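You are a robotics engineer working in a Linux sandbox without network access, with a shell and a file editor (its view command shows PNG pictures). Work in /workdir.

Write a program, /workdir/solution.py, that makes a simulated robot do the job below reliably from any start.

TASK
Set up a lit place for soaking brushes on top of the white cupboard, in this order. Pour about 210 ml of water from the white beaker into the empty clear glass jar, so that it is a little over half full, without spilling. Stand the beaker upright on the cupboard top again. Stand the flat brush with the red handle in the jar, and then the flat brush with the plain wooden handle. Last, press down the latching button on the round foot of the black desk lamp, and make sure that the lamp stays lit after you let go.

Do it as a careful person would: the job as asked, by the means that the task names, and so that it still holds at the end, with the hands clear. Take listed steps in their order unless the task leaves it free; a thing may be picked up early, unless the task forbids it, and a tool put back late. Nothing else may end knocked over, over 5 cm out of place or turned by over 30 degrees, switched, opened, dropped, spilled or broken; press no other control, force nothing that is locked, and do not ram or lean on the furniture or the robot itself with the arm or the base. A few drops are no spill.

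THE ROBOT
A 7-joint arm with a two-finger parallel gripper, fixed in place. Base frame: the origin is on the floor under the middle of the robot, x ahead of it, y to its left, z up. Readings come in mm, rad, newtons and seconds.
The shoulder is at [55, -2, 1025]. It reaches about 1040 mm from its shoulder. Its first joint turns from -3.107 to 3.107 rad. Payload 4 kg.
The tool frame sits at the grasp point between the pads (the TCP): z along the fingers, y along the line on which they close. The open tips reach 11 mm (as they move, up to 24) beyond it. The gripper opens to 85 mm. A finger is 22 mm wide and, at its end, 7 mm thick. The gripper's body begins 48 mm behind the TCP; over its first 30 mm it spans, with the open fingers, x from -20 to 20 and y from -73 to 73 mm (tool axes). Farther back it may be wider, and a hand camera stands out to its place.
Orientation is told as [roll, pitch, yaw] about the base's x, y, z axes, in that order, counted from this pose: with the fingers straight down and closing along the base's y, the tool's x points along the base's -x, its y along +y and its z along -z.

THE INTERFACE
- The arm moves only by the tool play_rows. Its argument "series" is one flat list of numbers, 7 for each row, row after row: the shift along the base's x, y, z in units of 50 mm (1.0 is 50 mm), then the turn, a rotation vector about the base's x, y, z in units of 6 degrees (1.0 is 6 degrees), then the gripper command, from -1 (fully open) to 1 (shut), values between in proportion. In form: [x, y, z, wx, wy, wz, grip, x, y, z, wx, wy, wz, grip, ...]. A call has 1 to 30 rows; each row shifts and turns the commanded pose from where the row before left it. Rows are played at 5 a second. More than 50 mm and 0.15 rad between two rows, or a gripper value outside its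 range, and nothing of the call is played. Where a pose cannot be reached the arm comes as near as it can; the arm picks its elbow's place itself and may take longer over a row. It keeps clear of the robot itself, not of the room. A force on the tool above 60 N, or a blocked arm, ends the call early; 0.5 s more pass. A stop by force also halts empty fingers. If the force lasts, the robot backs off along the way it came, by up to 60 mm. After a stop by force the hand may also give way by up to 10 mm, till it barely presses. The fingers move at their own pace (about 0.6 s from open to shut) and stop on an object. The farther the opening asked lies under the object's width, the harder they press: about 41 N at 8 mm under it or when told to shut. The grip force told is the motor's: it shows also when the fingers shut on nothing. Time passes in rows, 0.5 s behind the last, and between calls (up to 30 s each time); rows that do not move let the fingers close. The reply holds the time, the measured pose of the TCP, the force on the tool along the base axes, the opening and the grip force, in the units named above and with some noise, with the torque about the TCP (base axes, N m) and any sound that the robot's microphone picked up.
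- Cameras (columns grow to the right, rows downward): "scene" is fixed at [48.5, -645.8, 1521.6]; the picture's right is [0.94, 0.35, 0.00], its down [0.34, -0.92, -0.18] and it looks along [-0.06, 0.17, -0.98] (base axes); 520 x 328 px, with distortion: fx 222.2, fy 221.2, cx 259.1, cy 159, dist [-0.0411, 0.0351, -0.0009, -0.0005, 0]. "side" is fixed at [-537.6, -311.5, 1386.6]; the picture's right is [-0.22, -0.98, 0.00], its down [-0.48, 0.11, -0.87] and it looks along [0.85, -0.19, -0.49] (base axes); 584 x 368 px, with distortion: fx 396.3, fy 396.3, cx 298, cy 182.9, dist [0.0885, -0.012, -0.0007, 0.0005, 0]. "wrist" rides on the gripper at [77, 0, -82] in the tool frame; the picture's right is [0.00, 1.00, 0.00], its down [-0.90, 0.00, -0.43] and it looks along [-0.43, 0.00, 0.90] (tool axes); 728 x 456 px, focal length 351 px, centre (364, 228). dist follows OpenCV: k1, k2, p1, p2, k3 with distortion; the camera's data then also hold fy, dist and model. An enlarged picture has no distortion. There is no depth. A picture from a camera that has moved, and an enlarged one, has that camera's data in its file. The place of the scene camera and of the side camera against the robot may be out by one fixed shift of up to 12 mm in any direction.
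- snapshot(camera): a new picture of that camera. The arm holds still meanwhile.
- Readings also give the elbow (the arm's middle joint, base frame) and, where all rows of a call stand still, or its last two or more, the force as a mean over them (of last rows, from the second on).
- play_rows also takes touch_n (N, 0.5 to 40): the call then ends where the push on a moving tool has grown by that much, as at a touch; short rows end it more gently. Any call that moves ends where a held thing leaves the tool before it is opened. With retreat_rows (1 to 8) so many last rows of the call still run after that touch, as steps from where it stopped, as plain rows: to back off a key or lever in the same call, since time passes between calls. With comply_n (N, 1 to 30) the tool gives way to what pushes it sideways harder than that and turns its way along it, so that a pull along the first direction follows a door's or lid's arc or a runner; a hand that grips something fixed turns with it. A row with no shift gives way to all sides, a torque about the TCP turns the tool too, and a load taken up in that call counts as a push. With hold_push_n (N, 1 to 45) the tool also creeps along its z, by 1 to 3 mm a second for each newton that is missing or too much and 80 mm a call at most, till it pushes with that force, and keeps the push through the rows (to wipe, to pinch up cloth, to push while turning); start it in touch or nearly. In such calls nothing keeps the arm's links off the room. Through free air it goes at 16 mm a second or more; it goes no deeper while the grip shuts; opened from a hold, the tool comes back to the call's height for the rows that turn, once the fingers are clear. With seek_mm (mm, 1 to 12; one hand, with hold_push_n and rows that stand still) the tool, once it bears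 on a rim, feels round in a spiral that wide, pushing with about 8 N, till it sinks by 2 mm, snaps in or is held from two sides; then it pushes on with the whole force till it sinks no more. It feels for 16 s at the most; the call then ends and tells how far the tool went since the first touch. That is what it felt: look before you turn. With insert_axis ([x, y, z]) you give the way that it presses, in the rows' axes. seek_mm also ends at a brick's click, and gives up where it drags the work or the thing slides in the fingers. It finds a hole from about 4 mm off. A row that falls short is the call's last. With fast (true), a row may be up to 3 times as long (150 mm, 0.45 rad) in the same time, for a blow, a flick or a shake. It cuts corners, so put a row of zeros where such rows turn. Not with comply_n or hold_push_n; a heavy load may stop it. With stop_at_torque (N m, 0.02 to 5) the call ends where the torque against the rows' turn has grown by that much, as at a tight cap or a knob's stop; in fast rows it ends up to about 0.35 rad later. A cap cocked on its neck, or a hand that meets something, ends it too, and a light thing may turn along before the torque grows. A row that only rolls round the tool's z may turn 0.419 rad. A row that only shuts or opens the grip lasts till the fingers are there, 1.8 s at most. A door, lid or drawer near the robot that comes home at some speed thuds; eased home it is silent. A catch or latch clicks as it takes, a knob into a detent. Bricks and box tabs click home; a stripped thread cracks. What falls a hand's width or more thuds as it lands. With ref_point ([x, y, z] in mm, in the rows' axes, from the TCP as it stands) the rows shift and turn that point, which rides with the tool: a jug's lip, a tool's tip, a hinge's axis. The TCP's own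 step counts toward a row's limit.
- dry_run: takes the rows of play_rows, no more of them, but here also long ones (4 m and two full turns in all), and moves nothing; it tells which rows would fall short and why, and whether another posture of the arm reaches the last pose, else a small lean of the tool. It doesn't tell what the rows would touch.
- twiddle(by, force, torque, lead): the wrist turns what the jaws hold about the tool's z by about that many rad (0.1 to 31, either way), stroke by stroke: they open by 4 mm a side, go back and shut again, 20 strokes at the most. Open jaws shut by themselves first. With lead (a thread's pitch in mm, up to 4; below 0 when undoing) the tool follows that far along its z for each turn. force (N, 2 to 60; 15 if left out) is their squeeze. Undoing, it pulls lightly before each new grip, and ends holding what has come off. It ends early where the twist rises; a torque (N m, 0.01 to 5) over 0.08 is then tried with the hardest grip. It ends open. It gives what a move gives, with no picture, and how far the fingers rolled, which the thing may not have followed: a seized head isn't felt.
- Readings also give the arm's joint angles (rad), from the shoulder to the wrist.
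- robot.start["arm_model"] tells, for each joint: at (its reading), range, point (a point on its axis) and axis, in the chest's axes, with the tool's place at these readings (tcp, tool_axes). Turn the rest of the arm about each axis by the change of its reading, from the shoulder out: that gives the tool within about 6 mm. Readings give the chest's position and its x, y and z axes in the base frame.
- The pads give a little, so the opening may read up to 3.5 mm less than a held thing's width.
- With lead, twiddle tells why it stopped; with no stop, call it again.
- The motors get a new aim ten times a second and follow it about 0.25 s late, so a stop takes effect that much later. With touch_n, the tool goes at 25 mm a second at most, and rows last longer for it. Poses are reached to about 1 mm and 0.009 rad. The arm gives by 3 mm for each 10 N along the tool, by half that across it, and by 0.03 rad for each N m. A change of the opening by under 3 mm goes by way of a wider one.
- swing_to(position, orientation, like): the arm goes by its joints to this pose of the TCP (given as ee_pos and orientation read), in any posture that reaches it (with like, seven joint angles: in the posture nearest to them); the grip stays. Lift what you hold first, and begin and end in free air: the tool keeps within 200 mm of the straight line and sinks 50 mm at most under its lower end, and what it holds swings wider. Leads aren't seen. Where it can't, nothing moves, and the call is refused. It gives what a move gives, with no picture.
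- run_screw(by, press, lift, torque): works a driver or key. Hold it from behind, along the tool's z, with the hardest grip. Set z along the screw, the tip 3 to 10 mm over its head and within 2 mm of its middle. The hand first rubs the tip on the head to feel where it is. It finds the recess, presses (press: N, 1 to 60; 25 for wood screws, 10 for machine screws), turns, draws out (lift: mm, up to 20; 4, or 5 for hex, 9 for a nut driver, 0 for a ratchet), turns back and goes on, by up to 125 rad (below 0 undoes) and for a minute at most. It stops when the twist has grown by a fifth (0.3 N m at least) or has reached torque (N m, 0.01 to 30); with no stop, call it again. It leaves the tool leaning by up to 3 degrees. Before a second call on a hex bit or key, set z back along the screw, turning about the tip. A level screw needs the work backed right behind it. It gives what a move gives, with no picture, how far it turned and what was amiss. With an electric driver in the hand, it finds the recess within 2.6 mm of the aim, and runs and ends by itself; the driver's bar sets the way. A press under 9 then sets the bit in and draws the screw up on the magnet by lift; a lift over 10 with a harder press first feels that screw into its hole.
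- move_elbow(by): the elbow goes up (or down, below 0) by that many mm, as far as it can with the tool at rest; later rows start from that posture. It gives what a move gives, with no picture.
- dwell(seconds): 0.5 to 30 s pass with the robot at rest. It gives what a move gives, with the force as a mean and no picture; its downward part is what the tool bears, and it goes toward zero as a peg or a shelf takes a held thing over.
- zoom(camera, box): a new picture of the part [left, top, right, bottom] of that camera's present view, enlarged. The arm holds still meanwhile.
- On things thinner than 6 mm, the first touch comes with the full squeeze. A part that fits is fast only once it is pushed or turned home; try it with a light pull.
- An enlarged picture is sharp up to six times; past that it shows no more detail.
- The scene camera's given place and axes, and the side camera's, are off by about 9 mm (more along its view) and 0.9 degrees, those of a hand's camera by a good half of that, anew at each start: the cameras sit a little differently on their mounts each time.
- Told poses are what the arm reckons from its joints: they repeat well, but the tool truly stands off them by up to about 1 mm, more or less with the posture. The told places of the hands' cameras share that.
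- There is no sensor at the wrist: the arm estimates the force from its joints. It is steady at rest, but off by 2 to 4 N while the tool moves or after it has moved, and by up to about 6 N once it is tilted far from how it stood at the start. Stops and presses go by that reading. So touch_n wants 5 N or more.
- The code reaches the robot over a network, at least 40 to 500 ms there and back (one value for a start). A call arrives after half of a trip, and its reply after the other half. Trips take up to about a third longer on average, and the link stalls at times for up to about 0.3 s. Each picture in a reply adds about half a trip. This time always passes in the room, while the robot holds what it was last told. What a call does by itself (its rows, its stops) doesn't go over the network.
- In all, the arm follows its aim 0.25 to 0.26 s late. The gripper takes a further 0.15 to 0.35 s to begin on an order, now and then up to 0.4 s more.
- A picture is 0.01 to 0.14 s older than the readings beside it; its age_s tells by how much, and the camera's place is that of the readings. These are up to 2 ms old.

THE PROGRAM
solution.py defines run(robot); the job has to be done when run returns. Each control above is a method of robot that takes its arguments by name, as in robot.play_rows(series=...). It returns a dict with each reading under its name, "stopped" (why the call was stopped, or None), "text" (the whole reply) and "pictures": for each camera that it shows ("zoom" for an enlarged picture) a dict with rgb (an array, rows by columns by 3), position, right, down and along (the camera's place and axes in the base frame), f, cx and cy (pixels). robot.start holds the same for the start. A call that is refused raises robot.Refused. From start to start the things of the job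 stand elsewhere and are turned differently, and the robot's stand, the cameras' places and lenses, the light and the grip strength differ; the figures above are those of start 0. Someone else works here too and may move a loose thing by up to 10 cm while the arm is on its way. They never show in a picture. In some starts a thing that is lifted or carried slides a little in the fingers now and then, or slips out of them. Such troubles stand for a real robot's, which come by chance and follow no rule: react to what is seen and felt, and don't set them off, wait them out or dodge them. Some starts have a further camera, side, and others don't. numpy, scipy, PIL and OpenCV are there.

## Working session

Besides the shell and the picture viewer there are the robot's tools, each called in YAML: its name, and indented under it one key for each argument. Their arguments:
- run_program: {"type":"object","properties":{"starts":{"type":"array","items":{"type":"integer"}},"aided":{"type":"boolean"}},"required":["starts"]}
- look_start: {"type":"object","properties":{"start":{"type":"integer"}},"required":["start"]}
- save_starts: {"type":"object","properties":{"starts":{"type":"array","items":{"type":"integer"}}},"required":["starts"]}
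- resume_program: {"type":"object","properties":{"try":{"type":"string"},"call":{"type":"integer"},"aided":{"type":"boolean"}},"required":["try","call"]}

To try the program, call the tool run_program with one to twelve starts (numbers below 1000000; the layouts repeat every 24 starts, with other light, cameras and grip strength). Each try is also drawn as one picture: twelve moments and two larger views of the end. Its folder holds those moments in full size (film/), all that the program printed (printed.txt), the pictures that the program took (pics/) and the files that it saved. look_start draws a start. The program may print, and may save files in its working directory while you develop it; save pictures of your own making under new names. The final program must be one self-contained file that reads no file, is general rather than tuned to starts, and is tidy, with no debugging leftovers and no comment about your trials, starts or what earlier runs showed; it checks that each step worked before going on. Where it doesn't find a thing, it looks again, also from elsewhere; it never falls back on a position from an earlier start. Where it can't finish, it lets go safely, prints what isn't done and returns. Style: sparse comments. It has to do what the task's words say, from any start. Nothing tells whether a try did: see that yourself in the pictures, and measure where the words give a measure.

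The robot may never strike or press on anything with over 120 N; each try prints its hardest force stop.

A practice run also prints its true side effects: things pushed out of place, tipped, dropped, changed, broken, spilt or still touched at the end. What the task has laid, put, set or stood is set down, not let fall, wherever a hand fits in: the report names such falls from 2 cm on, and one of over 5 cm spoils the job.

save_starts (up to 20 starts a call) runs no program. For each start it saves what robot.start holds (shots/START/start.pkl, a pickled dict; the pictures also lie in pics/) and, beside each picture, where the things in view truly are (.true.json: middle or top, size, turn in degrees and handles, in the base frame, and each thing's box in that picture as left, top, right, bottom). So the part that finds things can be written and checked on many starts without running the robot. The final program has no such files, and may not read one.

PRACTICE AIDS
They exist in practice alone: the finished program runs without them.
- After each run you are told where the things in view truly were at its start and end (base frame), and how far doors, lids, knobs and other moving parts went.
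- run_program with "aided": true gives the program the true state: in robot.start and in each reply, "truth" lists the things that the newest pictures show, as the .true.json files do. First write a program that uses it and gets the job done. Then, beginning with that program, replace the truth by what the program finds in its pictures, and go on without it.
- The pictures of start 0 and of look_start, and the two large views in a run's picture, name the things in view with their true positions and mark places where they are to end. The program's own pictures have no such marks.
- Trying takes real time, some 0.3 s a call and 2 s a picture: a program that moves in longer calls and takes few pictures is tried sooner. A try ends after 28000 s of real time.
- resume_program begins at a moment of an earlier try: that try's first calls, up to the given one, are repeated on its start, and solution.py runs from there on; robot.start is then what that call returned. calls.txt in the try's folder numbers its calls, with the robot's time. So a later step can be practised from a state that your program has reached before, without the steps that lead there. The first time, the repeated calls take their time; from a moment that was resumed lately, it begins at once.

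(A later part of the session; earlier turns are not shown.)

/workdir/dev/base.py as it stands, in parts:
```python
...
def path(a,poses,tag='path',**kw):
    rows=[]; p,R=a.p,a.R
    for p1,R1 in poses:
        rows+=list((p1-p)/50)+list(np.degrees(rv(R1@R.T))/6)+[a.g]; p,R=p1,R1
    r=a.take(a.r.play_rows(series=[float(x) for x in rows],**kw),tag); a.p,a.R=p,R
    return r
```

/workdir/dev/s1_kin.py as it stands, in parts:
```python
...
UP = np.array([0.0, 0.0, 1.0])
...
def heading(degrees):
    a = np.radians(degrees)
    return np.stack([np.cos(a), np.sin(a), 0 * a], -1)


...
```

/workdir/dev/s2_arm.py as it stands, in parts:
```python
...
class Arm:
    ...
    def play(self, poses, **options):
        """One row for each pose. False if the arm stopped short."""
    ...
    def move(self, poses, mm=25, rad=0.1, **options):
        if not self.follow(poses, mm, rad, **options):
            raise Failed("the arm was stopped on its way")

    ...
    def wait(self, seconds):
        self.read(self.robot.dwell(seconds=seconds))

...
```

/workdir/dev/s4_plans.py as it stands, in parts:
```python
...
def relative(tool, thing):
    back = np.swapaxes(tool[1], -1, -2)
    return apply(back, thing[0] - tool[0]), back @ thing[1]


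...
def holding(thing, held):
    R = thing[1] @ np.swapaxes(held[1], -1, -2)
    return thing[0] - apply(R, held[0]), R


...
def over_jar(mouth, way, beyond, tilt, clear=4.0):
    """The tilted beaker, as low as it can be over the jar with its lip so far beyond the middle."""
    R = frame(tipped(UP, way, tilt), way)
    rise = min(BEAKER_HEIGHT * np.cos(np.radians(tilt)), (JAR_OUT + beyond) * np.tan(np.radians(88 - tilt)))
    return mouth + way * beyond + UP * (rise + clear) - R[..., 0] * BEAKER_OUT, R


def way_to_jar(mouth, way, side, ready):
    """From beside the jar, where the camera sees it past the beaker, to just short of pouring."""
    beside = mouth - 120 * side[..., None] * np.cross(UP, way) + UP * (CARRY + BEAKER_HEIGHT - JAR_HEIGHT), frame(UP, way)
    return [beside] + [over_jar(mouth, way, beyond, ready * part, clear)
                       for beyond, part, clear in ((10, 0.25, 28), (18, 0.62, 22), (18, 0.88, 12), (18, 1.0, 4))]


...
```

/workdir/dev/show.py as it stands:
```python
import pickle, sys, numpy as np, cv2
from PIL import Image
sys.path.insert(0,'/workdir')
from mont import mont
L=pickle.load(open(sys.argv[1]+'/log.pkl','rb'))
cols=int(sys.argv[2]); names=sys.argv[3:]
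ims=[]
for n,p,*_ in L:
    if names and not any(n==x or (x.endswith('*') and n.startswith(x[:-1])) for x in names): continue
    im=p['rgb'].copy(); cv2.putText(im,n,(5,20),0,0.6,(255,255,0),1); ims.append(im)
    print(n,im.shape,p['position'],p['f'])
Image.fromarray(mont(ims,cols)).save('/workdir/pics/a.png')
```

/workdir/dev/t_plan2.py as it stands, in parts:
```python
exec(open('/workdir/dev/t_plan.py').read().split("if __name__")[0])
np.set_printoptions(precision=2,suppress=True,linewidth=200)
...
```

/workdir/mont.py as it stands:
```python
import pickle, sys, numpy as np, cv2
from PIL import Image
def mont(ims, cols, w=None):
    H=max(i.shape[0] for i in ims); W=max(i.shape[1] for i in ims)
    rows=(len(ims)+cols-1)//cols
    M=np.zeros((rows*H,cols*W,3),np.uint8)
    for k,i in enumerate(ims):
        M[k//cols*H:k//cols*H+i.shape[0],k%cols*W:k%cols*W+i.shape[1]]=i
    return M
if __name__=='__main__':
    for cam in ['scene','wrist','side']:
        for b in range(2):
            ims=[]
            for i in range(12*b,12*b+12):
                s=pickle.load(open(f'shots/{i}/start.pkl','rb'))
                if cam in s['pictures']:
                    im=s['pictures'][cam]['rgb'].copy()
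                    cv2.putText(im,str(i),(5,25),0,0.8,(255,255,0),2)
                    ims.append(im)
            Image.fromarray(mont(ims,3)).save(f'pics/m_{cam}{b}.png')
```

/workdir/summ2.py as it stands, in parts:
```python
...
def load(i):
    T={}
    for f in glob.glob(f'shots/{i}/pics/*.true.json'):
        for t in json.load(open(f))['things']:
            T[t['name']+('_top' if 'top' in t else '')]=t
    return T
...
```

View /workdir/runs/011_start3/film.png

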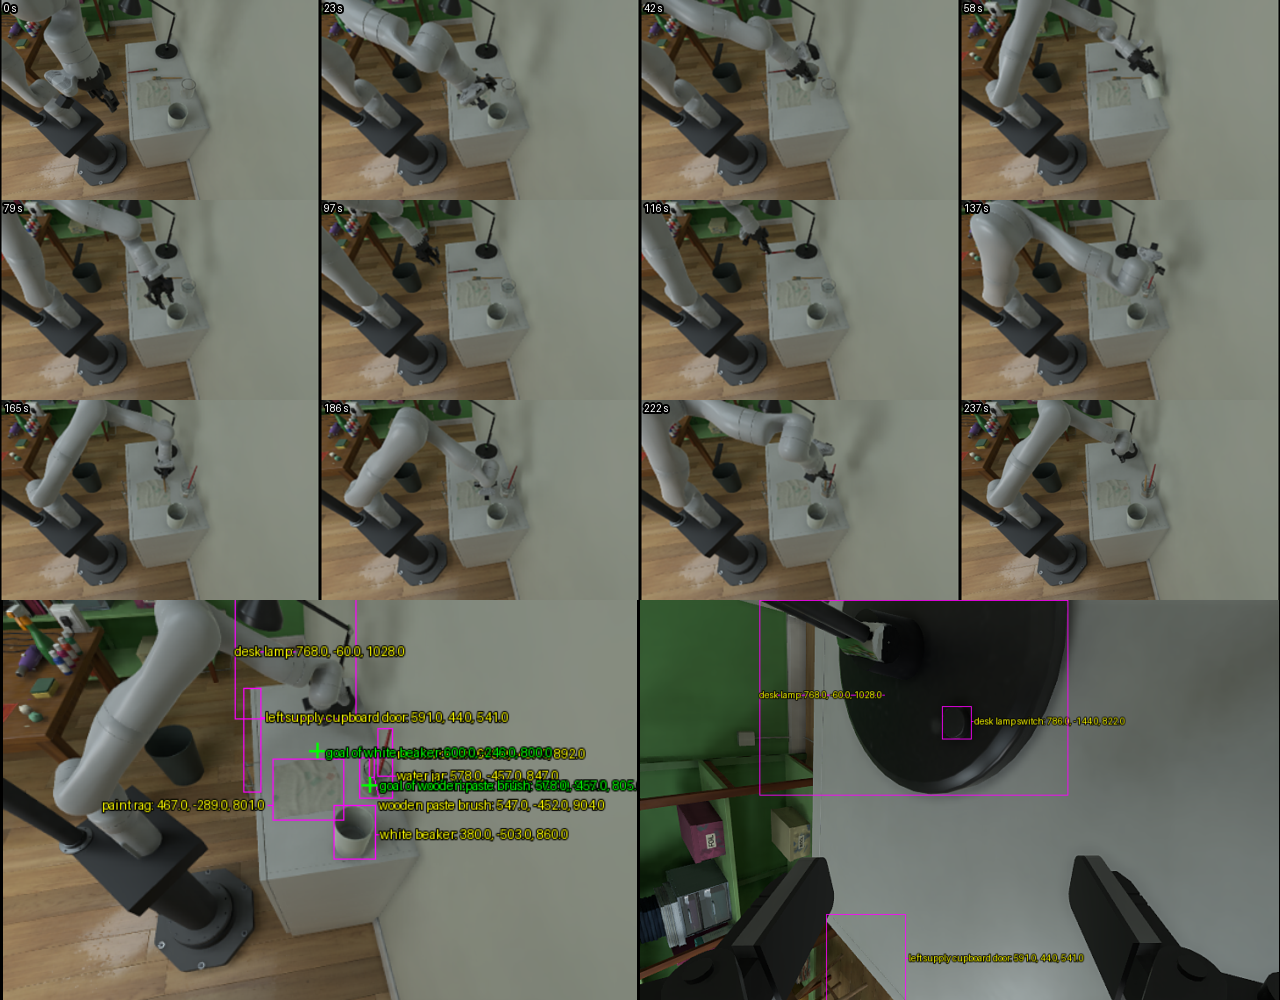

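```bash
cd /workdir && python3 dev/show.py runs/011_start3 3 red_entry red_low red_over red_in red_left red_left_s wood_over wood_left_s wood_stood >/dev/null; grep -E "^(thought|true \{|floor|stand|END|touch|at|opening|set)" runs/011_start8/out.txt | cut -c1-250
```

```text
opening 9.2
opening 8.4
END 75.0
set False [ 0.97 -0.2   0.97] contact_force: [-2.0, -0.6, 1.7]
touch False [-0.12  0.37 -2.49] contact_force: [-0.9, 0.2, 0.5]
at [ 0.88 -0.33  0.91]
opening 9.6 contact_force: [-1.3, 0.1, 0.7]
stand (array([-0.94,  0.34,  0.  ]), np.int64(-14)) [-1.71  0.64  0.    1.23 -1.04  1.23  1.71]
floor False [ 1.02 -0.03 -1.4 ] contact_force: [-1.3, -2.2, 2.7]
thought [ 236.49 -637.01  903.03] [ 0.23 -0.08  0.97] true {'name': 'red flat brush', 'centre': [232.0, -634.0, 886.0], 'size': [200.0, 24.0, 10.0], 'yaw': 159.0, 'tilt': 55, 'foot_top_z': [802.0, 971.0]}
true {'name': 'red flat brush', 'centre': [232.0, -634.0, 886.0], 'size': [200.0, 24.0, 10.0], 'yaw': 159.0, 'tilt': 55, 'foot_top_z': [802.0, 971.0]}
touch False [ 0.33 -0.92 -0.89] contact_force: [-0.7, 0.4, 1.3]
at [0.43 0.98 1.51]
opening 9.6 contact_force: [-1.3, 0.2, 0.1]
stand (array([-0.98,  0.17,  0.  ]), np.int64(9)) [-2.16  0.94 -0.5   1.16 -0.99  1.42  1.98]
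floor False [ 0.41  0.2  -0.15] contact_force: [-2.5, -1.3, 2.8]
thought [ 180.55 -621.98  904.77] [-0.15  0.03  0.99] true {'name': 'wooden paste brush', 'centre': [178.0, -622.0, 904.0], 'size': [200.0, 30.0, 10.0], 'yaw': -10.0, 'tilt': 96, 'foot_top_z': [804.0, 1004.0]}
true {'name': 'wooden paste brush', 'centre': [178.0, -622.0, 904.0], 'size': [200.0, 30.0, 10.0], 'yaw': -10.0, 'tilt': 96, 'foot_top_z': [804.0, 1004.0]}
```

View /workdir/pics/a.png

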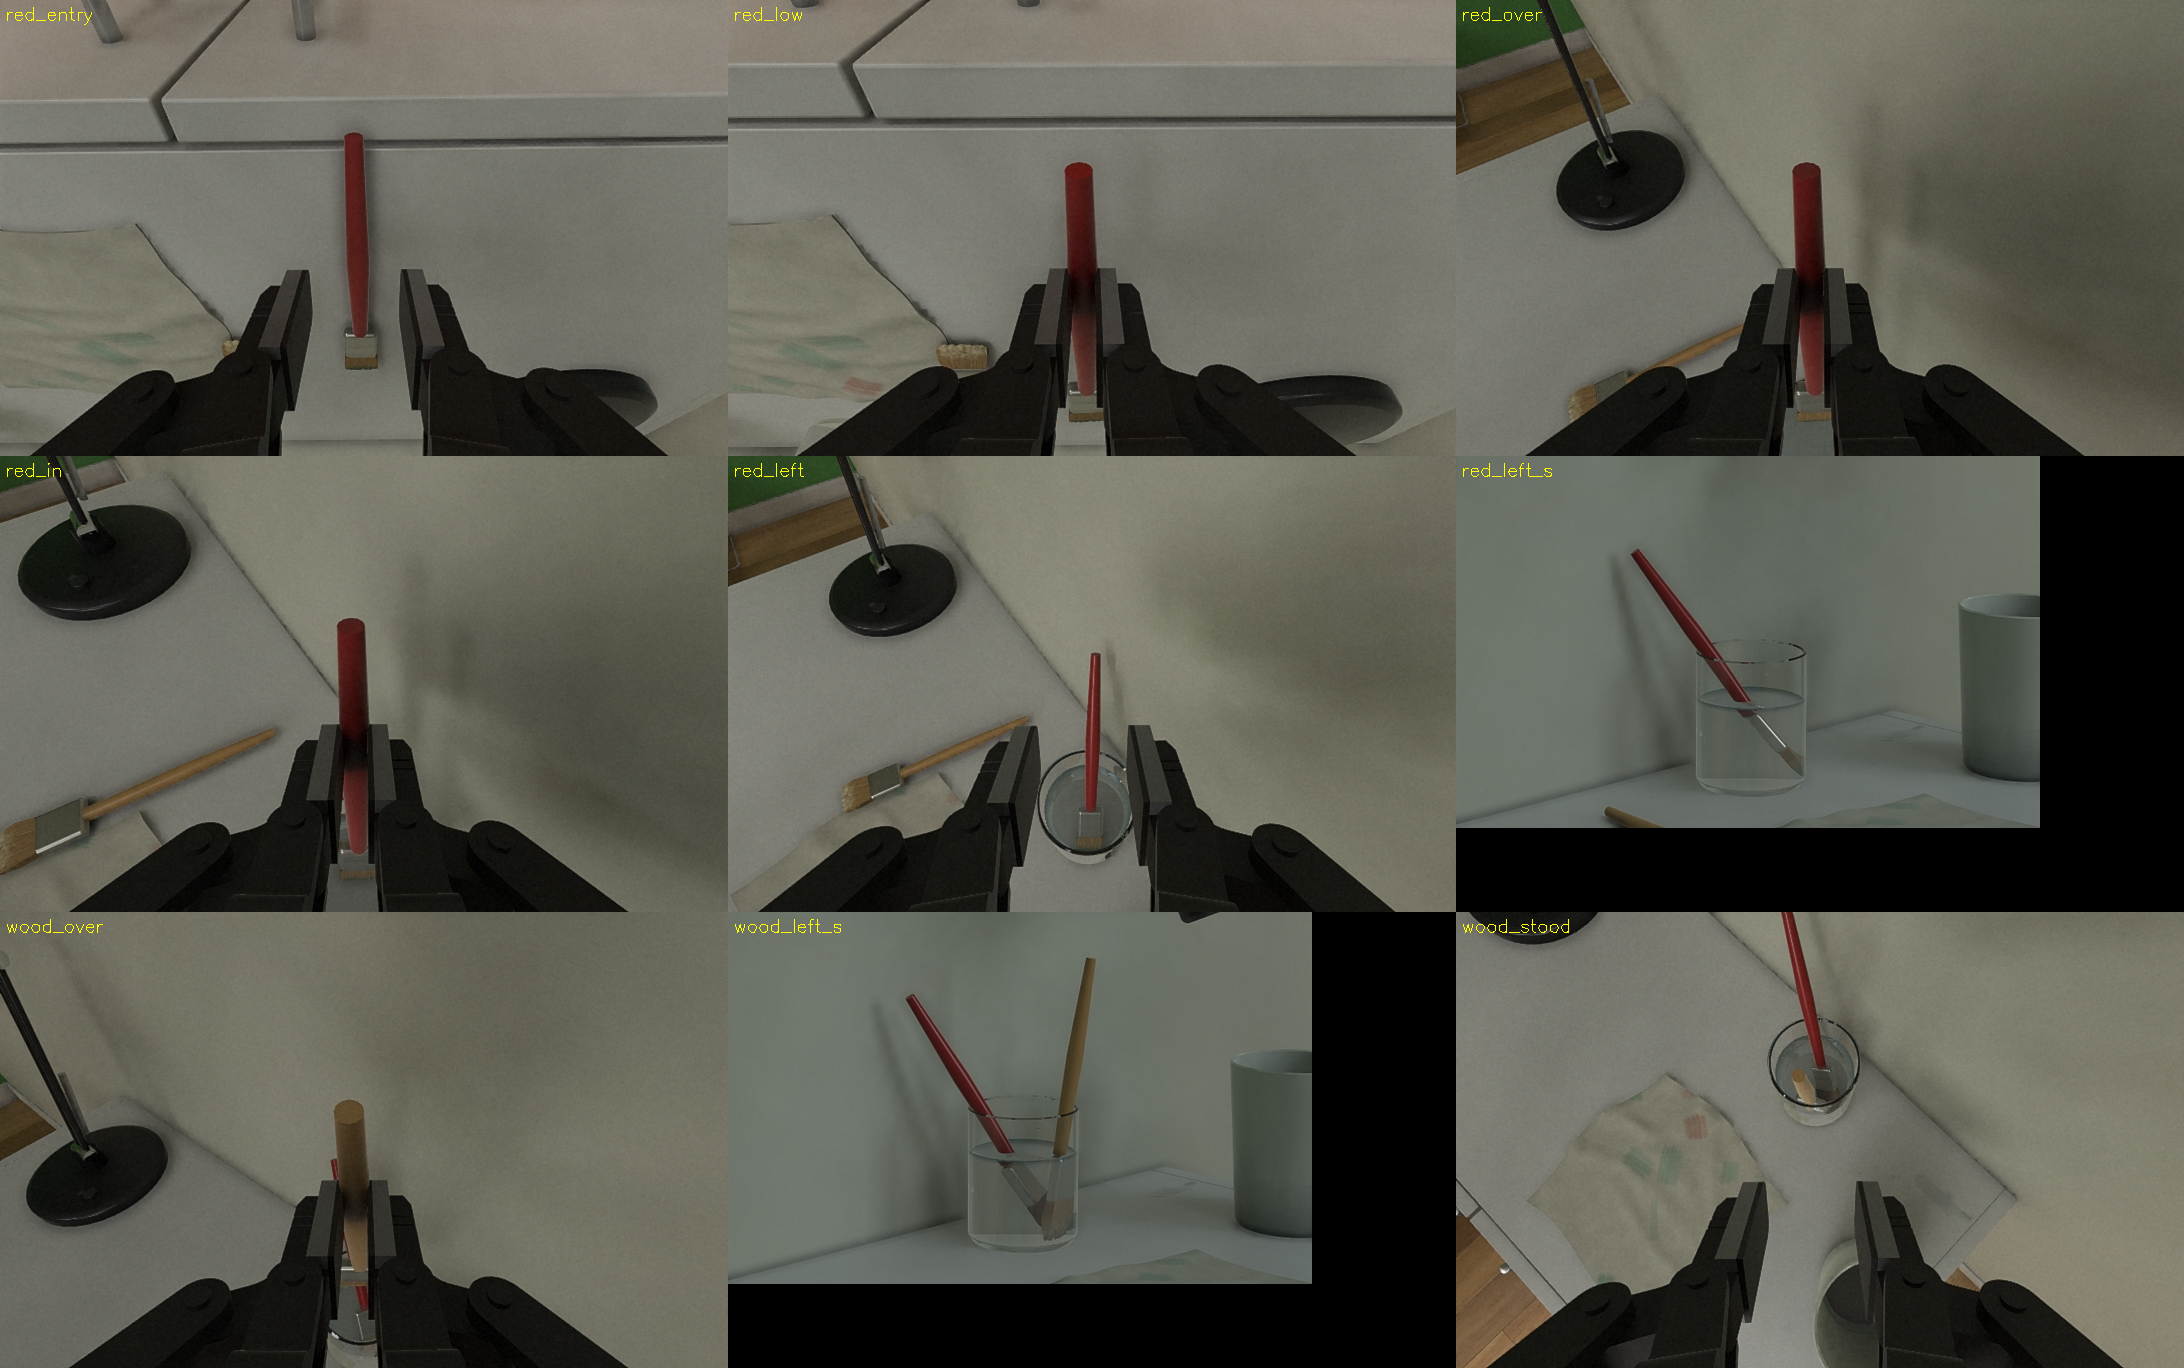

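```bash
cd /workdir && python3 dev/show.py runs/011_start8 4 wide jar beaker b_hover b_entry b_low beside near ready after b_down level level_side foot button_z >/dev/null; python3 -c "
import cv2;a=cv2.imread('pics/a.png');cv2.imwrite('pics/a.png',cv2.resize(a,None,fx=.75,fy=.75,interpolation=cv2.INTER_AREA))"
```

```text
(no output)
```

View /workdir/pics/a.png

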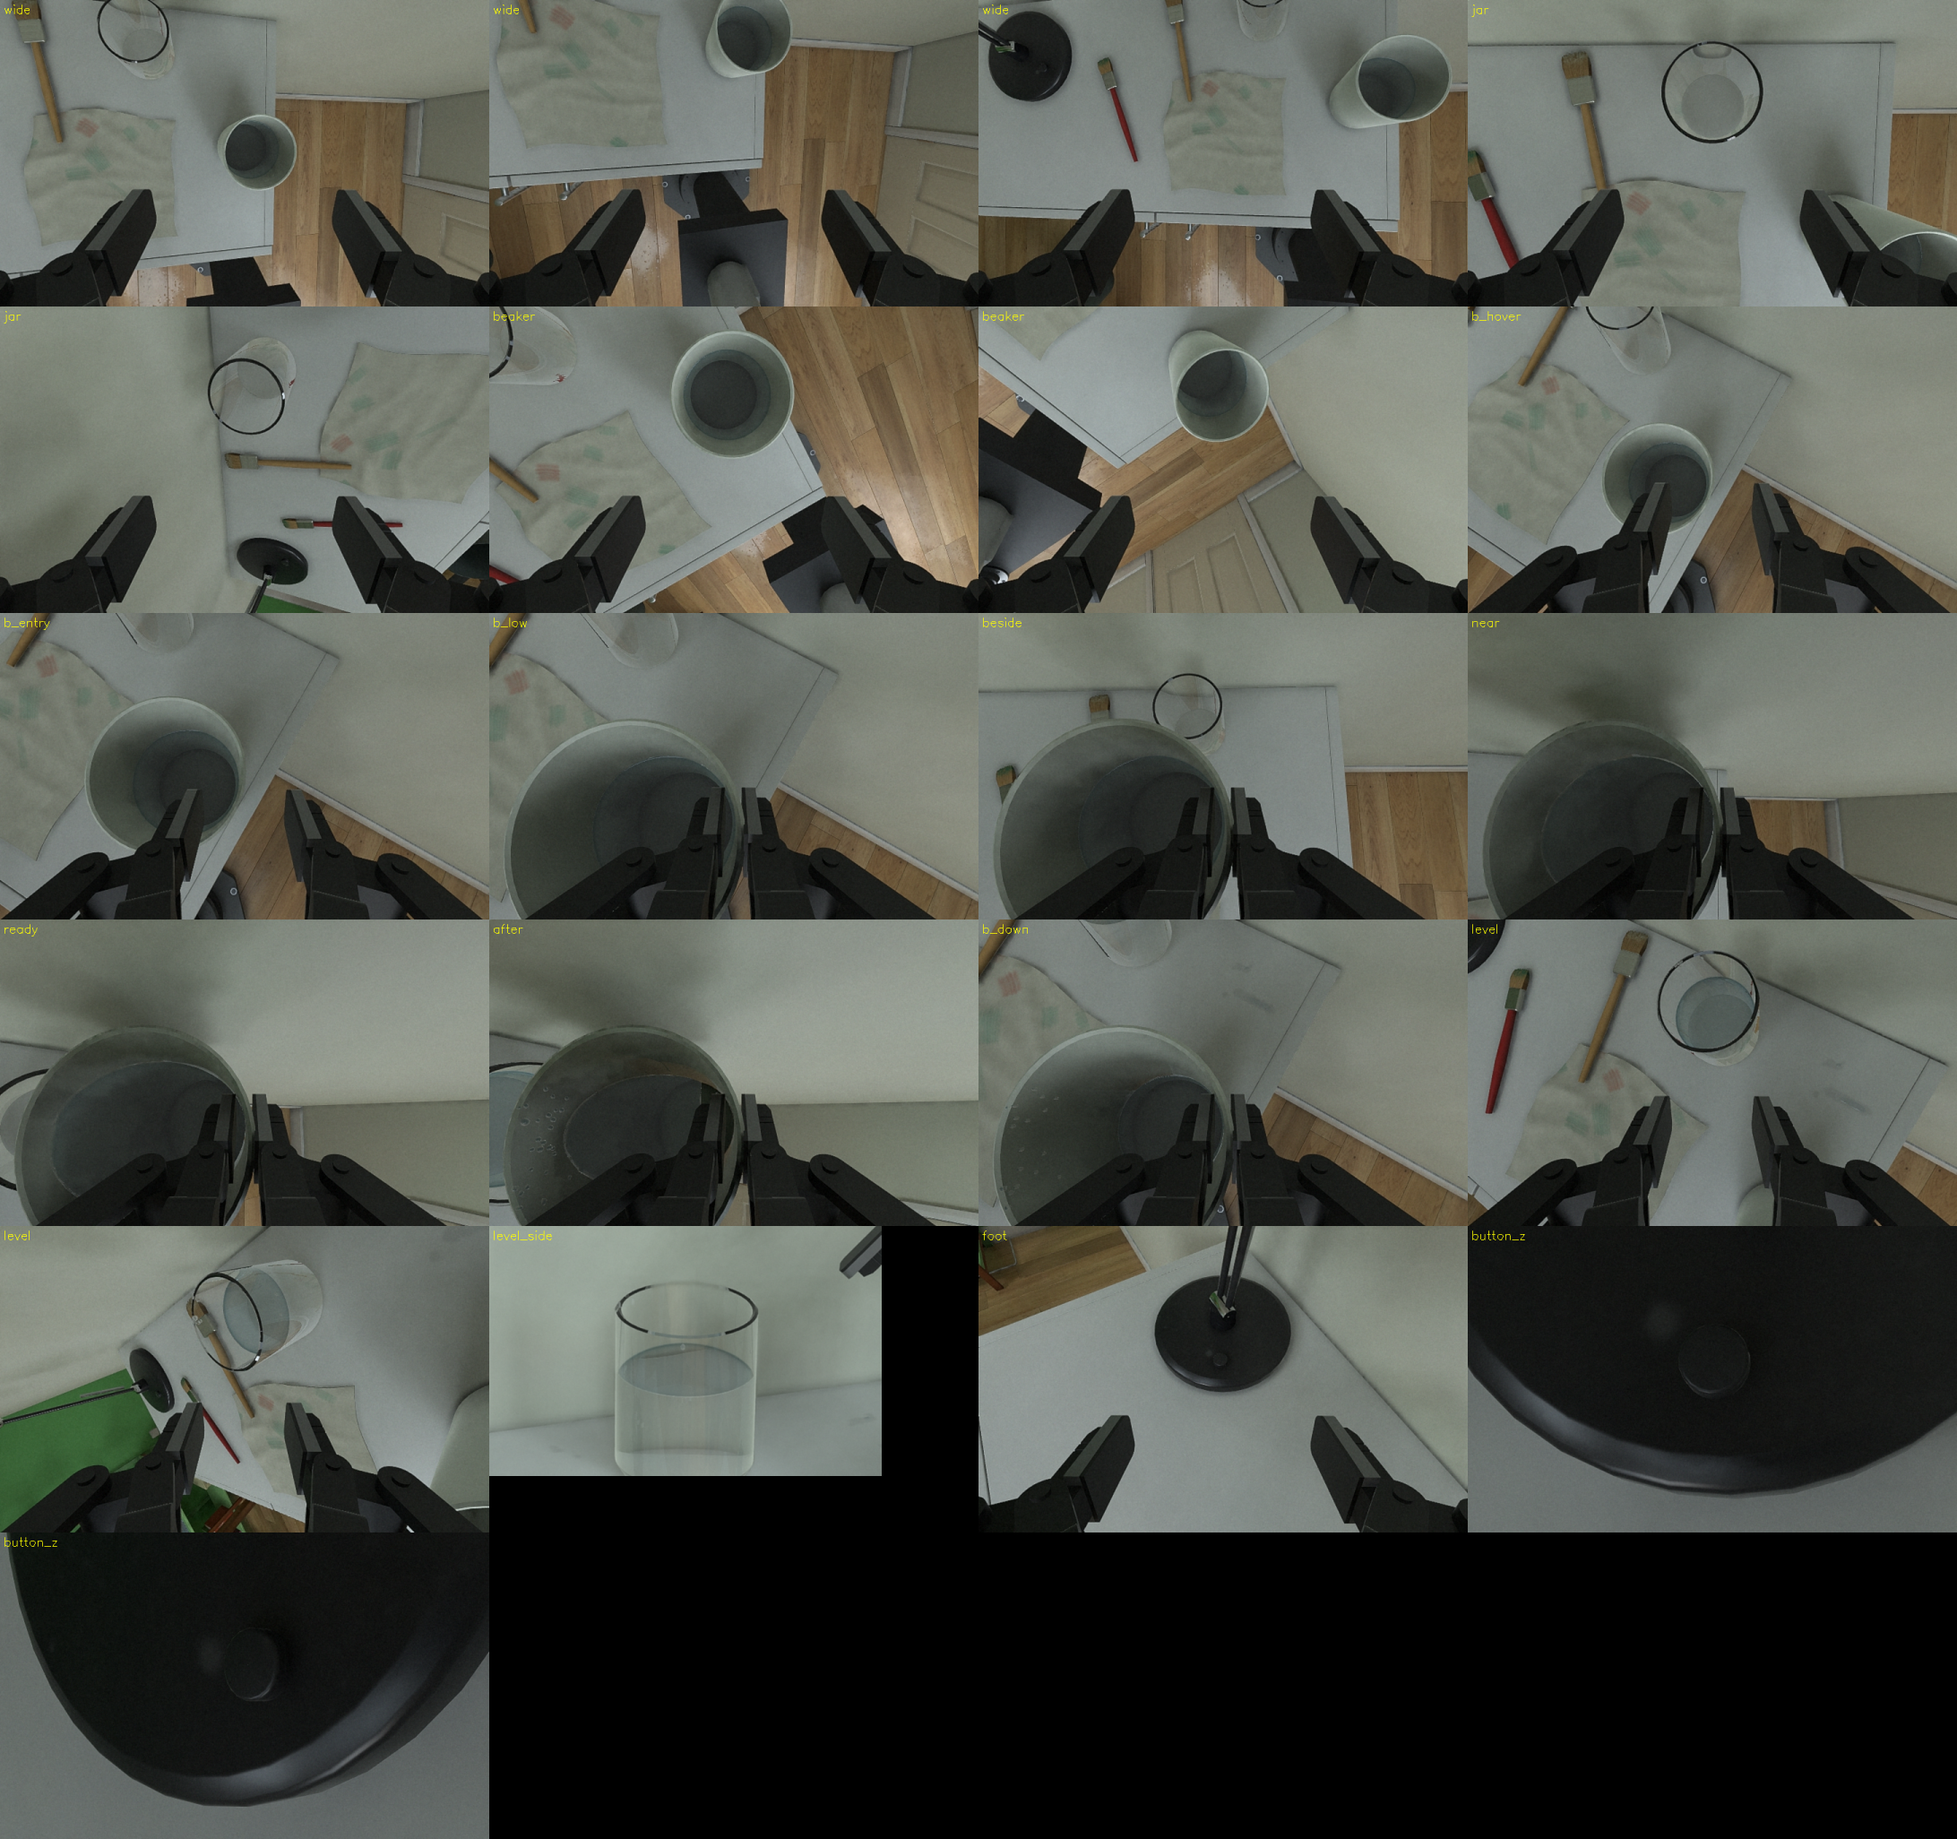

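```bash
cd /workdir && cat > dev/ortho.py <<'E'
import numpy as np, cv2, pickle, sys
def cupboard(T):
    c=T['supply cupboard top_top']; a=np.radians(c['yaw']-180); U=np.array([np.cos(a),np.sin(a),0]); V=np.cross([0,0,1.],U); return np.array(c['top']),U,V
def ortho(p,T,z=800,ur=(-420,100),vr=(-220,220),s=1.):
    C,U,V=cupboard(T); u,v=np.meshgrid(np.arange(ur[1],ur[0],-s),np.arange(vr[0],vr[1],s))
    P=C+u[...,None]*U+v[...,None]*V; P[...,2]=z; d=P-p['position']; zz=np.maximum(d@p['along'],1)
    return cv2.remap(p['rgb'],(p['cx']+p['f']*(d@p['right'])/zz).astype('f4'),(p['cy']+p.get('fy',p['f'])*(d@p['down'])/zz).astype('f4'),cv2.INTER_LINEAR)
E
python3 - <<'E'
import sys; sys.path.insert(0,'dev')
from ortho import *
from mont import mont
ims=[]
for r in ('011_start3','011_start8'):
    L=pickle.load(open(f'runs/{r}/log.pkl','rb'))
    for n,p,T,*_ in L:
        if n in('back','b_left','red_stood','wood_stood'):
            o=ortho(p,T,ur=(-420,-100),vr=(-220,0),s=.6).astype(float); o=np.clip((o-np.median(o[o>0]))*3+140,0,255).astype('u1'); cv2.putText(o,n,(5,20),0,.6,(255,255,0)); ims.append(o)
cv2.imwrite('pics/a.png',mont(ims,4)[...,::-1])
E
grep -n "" runs/011_start8/calls.txt | sed -n 25,60p; grep pour runs/011_start8/out.txt
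```

```text
25:25 38.0 s play_rows
26:26 38.1 s snapshot
27:27 40.7 s play_rows
28:28 40.8 s snapshot
29:29 44.7 s play_rows
30:30 44.8 s snapshot
31:31 46.8 s play_rows
32:32 49.4 s play_rows
33:33 51.5 s dwell
34:34 51.6 s snapshot
35:35 55.7 s play_rows
36:36 58.2 s dwell
37:37 58.3 s snapshot
38:38 61.2 s play_rows
39:39 65.0 s play_rows
40:40 65.1 s snapshot
41:41 68.7 s play_rows
42:42 68.8 s snapshot
43:43 71.3 s play_rows
44:44 72.7 s play_rows
45:45 74.8 s play_rows
46:46 74.9 s snapshot
47:47 77.1 s swing_to
48:48 77.2 s snapshot
49:49 80.4 s swing_to
50:50 80.5 s snapshot
51:51 80.7 s zoom
52:52 83.7 s swing_to
53:53 83.7 s snapshot
54:54 84.9 s play_rows
55:55 92.8 s swing_to
56:56 93.7 s play_rows
57:57 93.8 s snapshot
58:58 95.6 s play_rows
59:59 95.7 s snapshot
60:60 97.2 s play_rows
pour [ 0.  0. 95.] [1. 0. 0.]
poured True [-0.43  0.97  0.99  1.42  0.45  0.85 -0.45]
```

View /workdir/pics/a.png

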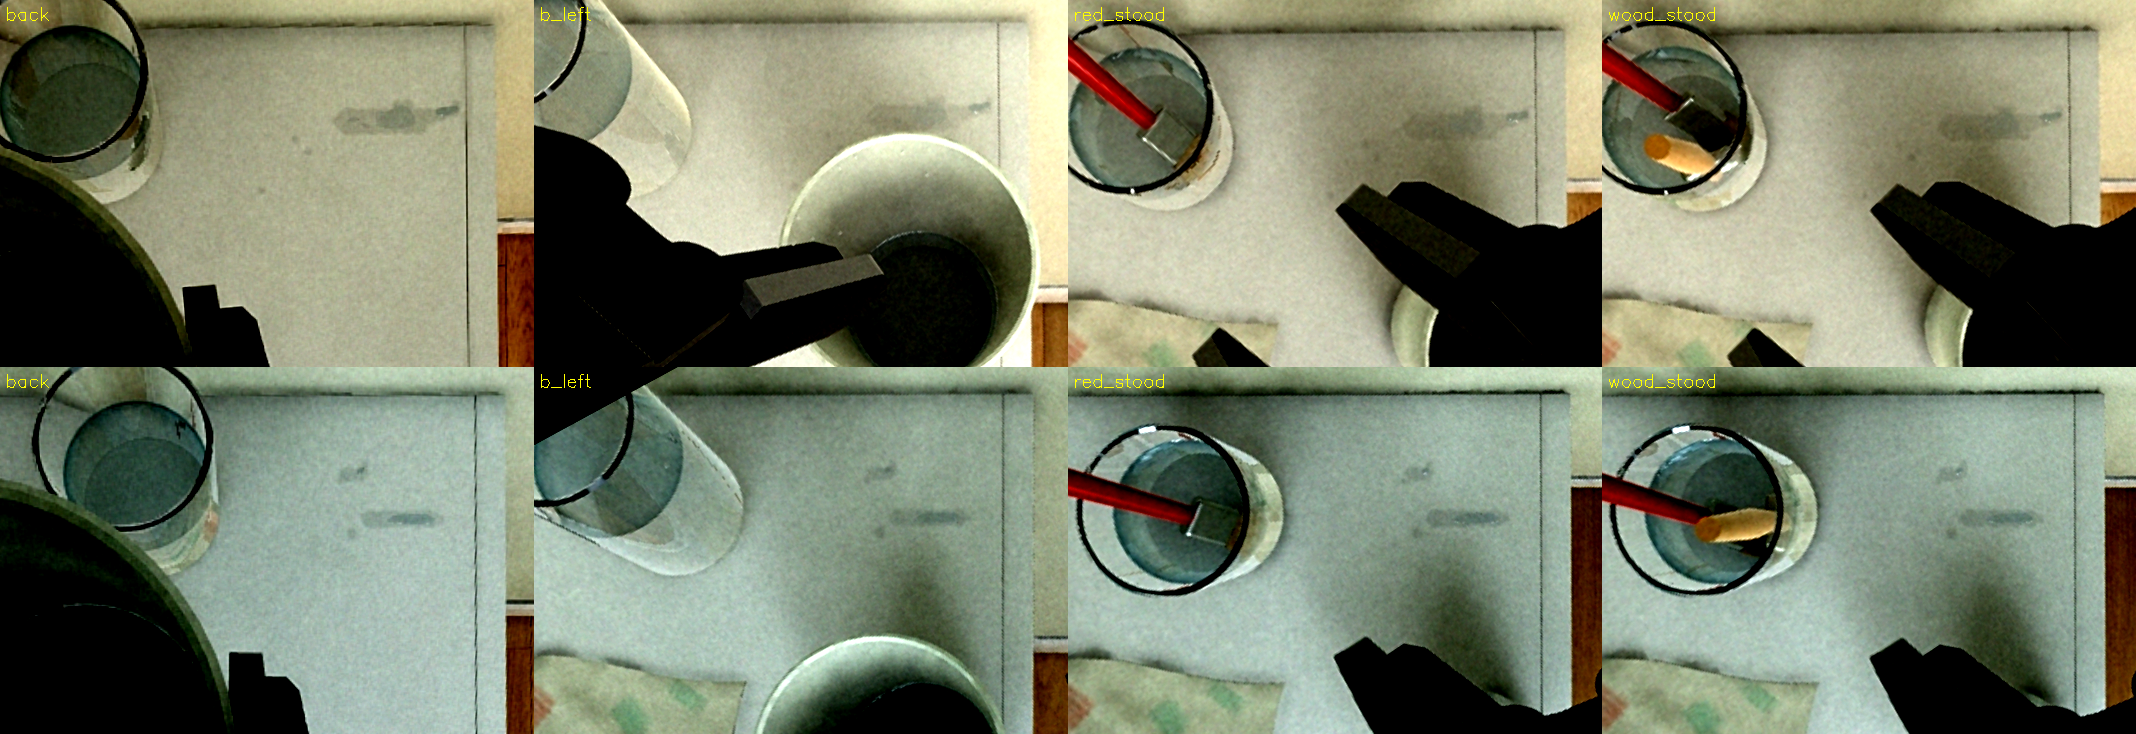

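```bash
cd /workdir && cat > dev/pourtest.py <<'E'

import pickle, json
sys_path=__import__('sys').path.insert(0,'/workdir/dev')
def run(robot):
    V=json.load(open('/workdir/dev/variant.json'))
    arm=Arm(robot); arm.grip=1.0; log=[]
    mouth=np.array(V['mouth']); way=heading(V['way'])
    held=relative(arm.pose,over_jar(mouth,way,18,43.))
    at=lambda b,th,c=4.: holding(over_jar(mouth,way,b,th,c),held)
    side=robot.snapshot(camera='side'); cam=side['pictures']['side']; T={t['name']+('_top' if 'top' in t else ''):t for t in side['truth']}
    def zoom(tag,P,half):
        p=cam; d=P-p['position']; z=d@p['along']; u=p['cx']+p['f']*(d@p['right'])/z; v=p['cy']+p['f']*(d@p['down'])/z; h=half*p['f']/z
        log.append((tag,robot.zoom(camera='side',box=[int(x) for x in (u-1.5*h,v-h,u+1.5*h,v+h)])['pictures']['zoom'],T))
    for k,part in enumerate(V['parts']):
        if isinstance(part,(int,float)): arm.wait(part); continue
        if part=='z': zoom('z%d'%k,mouth-way*60-UP*20,105); continue
        print(arm.play([at(*x) for x in part],**V.get('kw',{})),arm.text.splitlines()[0])
    path=[holding(b,held) for b in way_to_jar(mouth,way,np.array(V['side']),43.)]
    arm.move([at(22,35,15)],10,.04); arm.move(path[2::-1],18,.06)
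    log.append(('back',robot.snapshot(camera='wrist')['pictures']['wrist'],T))
    zoom('jar',mouth-UP*45,70)
    pickle.dump(log,open('log.pkl','wb'))
E
cat dev/s1_kin.py dev/s2_arm.py dev/s4_plans.py dev/pourtest.py > solution.py
cat > dev/var.py <<'E'
import json,sys,numpy as np
def ramp(s,a,b,rate):
    n=max(1,int(round((b-a)/rate*5))); return [[s,a+(b-a)*i/n] for i in range(1,n+1)]
def write(parts,**kw): json.dump(dict(mouth=[209,-627,895.],way=0.,side=-1,parts=parts,**kw),open('/workdir/dev/variant.json','w'))
E
cat > dev/pv.py <<'E'
import sys,glob; sys.path.insert(0,'/workdir/dev'); sys.path.insert(0,'/workdir')
from ortho import *
from mont import mont
ims=[]; n=int(sys.argv[1]) if sys.argv[1:] else 1; full=len(sys.argv)>2
for r in sorted(glob.glob('/workdir/runs/*/log.pkl'))[-n:]:
    for name,p,T,*_ in pickle.load(open(r,'rb')):
        if name=='back':
            o=ortho(p,T,ur=(-440,-60),vr=(-220,0),s=.65).astype(float); o=np.clip((o-np.median(o[o>0]))*3+140,0,255).astype('u1')
        elif full: o=np.clip((p['rgb']-np.median(p['rgb']))*2+140,0,255).astype('u1')
        else: continue
        cv2.putText(o,r.split('/')[3]+name,(5,20),0,.6,(255,255,0)); ims.append(o)
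cv2.imwrite('/workdir/pics/a.png',mont(ims,min(3,len(ims)))[...,::-1])
E
cd dev && python3 -c "
from var import *
write([[[17,47.3],[15,51.7],[9,56]]+ramp(3,56,72,9),'z','z',[[7,68],[13,62],[22,60]],'z',2,'z'])"
```

```text
(no output)
```

resume_program:
  try: "011_start8"
  call: 34
  aided: true

```text
start 8: the program ran to its end; ended at 66 s after 12 calls; force stops 0; side effects: beaker is still touched; picture: runs/012_start8/film.png
truly, at the start (base frame, mm): white beaker middle [62.0, -482.0, 860.0], turned 166.0 degrees; water jar middle [209.0, -627.0, 847.0], turned -168.0 degrees; supply cupboard top top [400.0, -498.0, 800.0], turned 180.0 degrees; red flat brush middle [466.0, -481.0, 805.0], turned -71.0 degrees; water jar top [209.0, -627.0, 805.0], turned -168.0 degrees; wooden paste brush middle [349.0, -590.0, 805.0], turned -80.0 degrees; desk lamp switch middle [603.0, -558.0, 822.0], slid to -0.0 (shut 0.0, open 2.0); paint rag middle [275.0, -434.0, 801.0], its own corners [[171.0, -332.0, 801.0], [170.0, -527.0, 801.0], [367.0, -529.0, 801.0], [368.0, -335.0, 802.0]], 100% lying open
truly, at the end (base frame, mm): white beaker middle [206.0, -506.0, 986.0], turned 135.0 degrees; water jar middle [209.0, -627.0, 847.0], turned -168.0 degrees; supply cupboard top top [400.0, -498.0, 800.0], turned 180.0 degrees; red flat brush middle [466.0, -481.0, 805.0], turned -71.0 degrees; water jar top [209.0, -627.0, 805.0], turned -168.0 degrees; wooden paste brush middle [349.0, -590.0, 805.0], turned -80.0 degrees; desk lamp switch middle [603.0, -558.0, 822.0], slid to -0.0 (shut 0.0, open 2.0); paint rag middle [275.0, -434.0, 801.0], its own corners [[171.0, -332.0, 801.0], [170.0, -527.0, 801.0], [367.0, -529.0,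 801.0], [368.0, -335.0, 802.0]], 100% lying open
truly, parts that move: desk lamp switch slides from 0 (shut) to 2 (open) mm: -0 at the start, -0 to -0 on the way, -0 at the end
True clock: 55.0
True clock: 56.4
```

```bash
cd /workdir && ls runs | tail -3 && python3 dev/pv.py 1 f
```

```text
011_start3
011_start8
012_start8
```

View /workdir/pics/a.png

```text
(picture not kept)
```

```bash
cd /workdir && ls runs | tail -3 && cat dev/variant.json && cd dev && python3 -c "
from var import *
write([[[17,48],[14,54],[8,60],[3,62.5]]+ramp(2,62.5,74,8)+[[7,67],[13,61],[22,59]],'z',2])"
```

```text
011_start3
011_start8
012_start8
{"mouth": [209, -627, 895.0], "way": 0.0, "side": -1, "parts": [[[17, 47.3], [15, 51.7], [9, 56], [3, 57.77777777777778], [3, 59.55555555555556], [3, 61.333333333333336], [3, 63.111111111111114], [3, 64.88888888888889], [3, 66.66666666666667], [3, 68.44444444444444], [3, 70.22222222222223], [3, 72.0]], "z", "z", [[7, 68], [13, 62], [22, 60]], "z", 2, "z"]}
```

resume_program:
  try: "011_start8"
  call: 34
  aided: true

```text
start 8: the program ran to its end; ended at 65 s after 8 calls; force stops 0; side effects: beaker is still touched; picture: runs/013_start8/film.png
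truly, at the start (base frame, mm): white beaker middle [62.0, -482.0, 860.0], turned 166.0 degrees; water jar middle [209.0, -627.0, 847.0], turned -168.0 degrees; supply cupboard top top [400.0, -498.0, 800.0], turned 180.0 degrees; red flat brush middle [466.0, -481.0, 805.0], turned -71.0 degrees; water jar top [209.0, -627.0, 805.0], turned -168.0 degrees; wooden paste brush middle [349.0, -590.0, 805.0], turned -80.0 degrees; desk lamp switch middle [603.0, -558.0, 822.0], slid to -0.0 (shut 0.0, open 2.0); paint rag middle [275.0, -434.0, 801.0], its own corners [[171.0, -332.0, 801.0], [170.0, -527.0, 801.0], [367.0, -529.0, 801.0], [368.0, -335.0, 802.0]], 100% lying open
truly, at the end (base frame, mm): white beaker middle [207.0, -505.0, 986.0], turned 135.0 degrees; water jar middle [209.0, -627.0, 847.0], turned -168.0 degrees; supply cupboard top top [400.0, -498.0, 800.0], turned 180.0 degrees; red flat brush middle [466.0, -481.0, 805.0], turned -71.0 degrees; water jar top [209.0, -627.0, 805.0], turned -168.0 degrees; wooden paste brush middle [349.0, -590.0, 805.0], turned -80.0 degrees; desk lamp switch middle [603.0, -558.0, 822.0], slid to -0.0 (shut 0.0, open 2.0); paint rag middle [275.0, -434.0, 801.0], its own corners [[171.0, -332.0, 801.0], [170.0, -527.0, 801.0], [367.0, -529.0, 801.0], [368.0, -335.0, 802.0]], 100% lying open
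truly, parts that move: desk lamp switch slides from 0 (shut) to 2 (open) mm: -0 at the start, -0 to -0 on the way, -0 at the end
True clock: 55.4
```

```bash
cd /workdir/dev && python3 -c "
from var import *
write([[[18,40]],1.5,[[18,46],[16,54],[9,62],[3,63]]+ramp(2,63,74,8)+[[7,67],[13,61],[22,59]],'z',2])"
```

```text
(no output)
```

resume_program:
  try: "011_start8"
  call: 34
  aided: true

```text
start 8: the program ran to its end; ended at 68 s after 10 calls; force stops 0; side effects: beaker is still touched; picture: runs/014_start8/film.png
truly, at the start (base frame, mm): white beaker middle [62.0, -482.0, 860.0], turned 166.0 degrees; water jar middle [209.0, -627.0, 847.0], turned -168.0 degrees; supply cupboard top top [400.0, -498.0, 800.0], turned 180.0 degrees; red flat brush middle [466.0, -481.0, 805.0], turned -71.0 degrees; water jar top [209.0, -627.0, 805.0], turned -168.0 degrees; wooden paste brush middle [349.0, -590.0, 805.0], turned -80.0 degrees; desk lamp switch middle [603.0, -558.0, 822.0], slid to -0.0 (shut 0.0, open 2.0); paint rag middle [275.0, -434.0, 801.0], its own corners [[171.0, -332.0, 801.0], [170.0, -527.0, 801.0], [367.0, -529.0, 801.0], [368.0, -335.0, 802.0]], 100% lying open
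truly, at the end (base frame, mm): white beaker middle [207.0, -506.0, 985.0], turned 135.0 degrees; water jar middle [209.0, -627.0, 847.0], turned -168.0 degrees; supply cupboard top top [400.0, -498.0, 800.0], turned 180.0 degrees; red flat brush middle [466.0, -481.0, 805.0], turned -71.0 degrees; water jar top [209.0, -627.0, 805.0], turned -168.0 degrees; wooden paste brush middle [349.0, -590.0, 805.0], turned -80.0 degrees; desk lamp switch middle [603.0, -558.0, 822.0], slid to -0.0 (shut 0.0, open 2.0); paint rag middle [275.0, -434.0, 801.0], its own corners [[171.0, -332.0, 801.0], [170.0, -527.0, 801.0], [367.0, -529.0, 801.0], [368.0, -335.0, 802.0]], 100% lying open
truly, parts that move: desk lamp switch slides from 0 (shut) to 2 (open) mm: -0 at the start, -0 to -0 on the way, -0 at the end
True clock: 52.8
True clock: 58.3
```

```bash
cd /workdir/dev && python3 -c "
from var import *
write([[[8,43]],1.5,[[8,47],[8,52],[7,57],[5,60]]+ramp(2,60,74,9)+[[7,67],[13,61],[22,59]],'z',2])"
```

```text
(no output)
```

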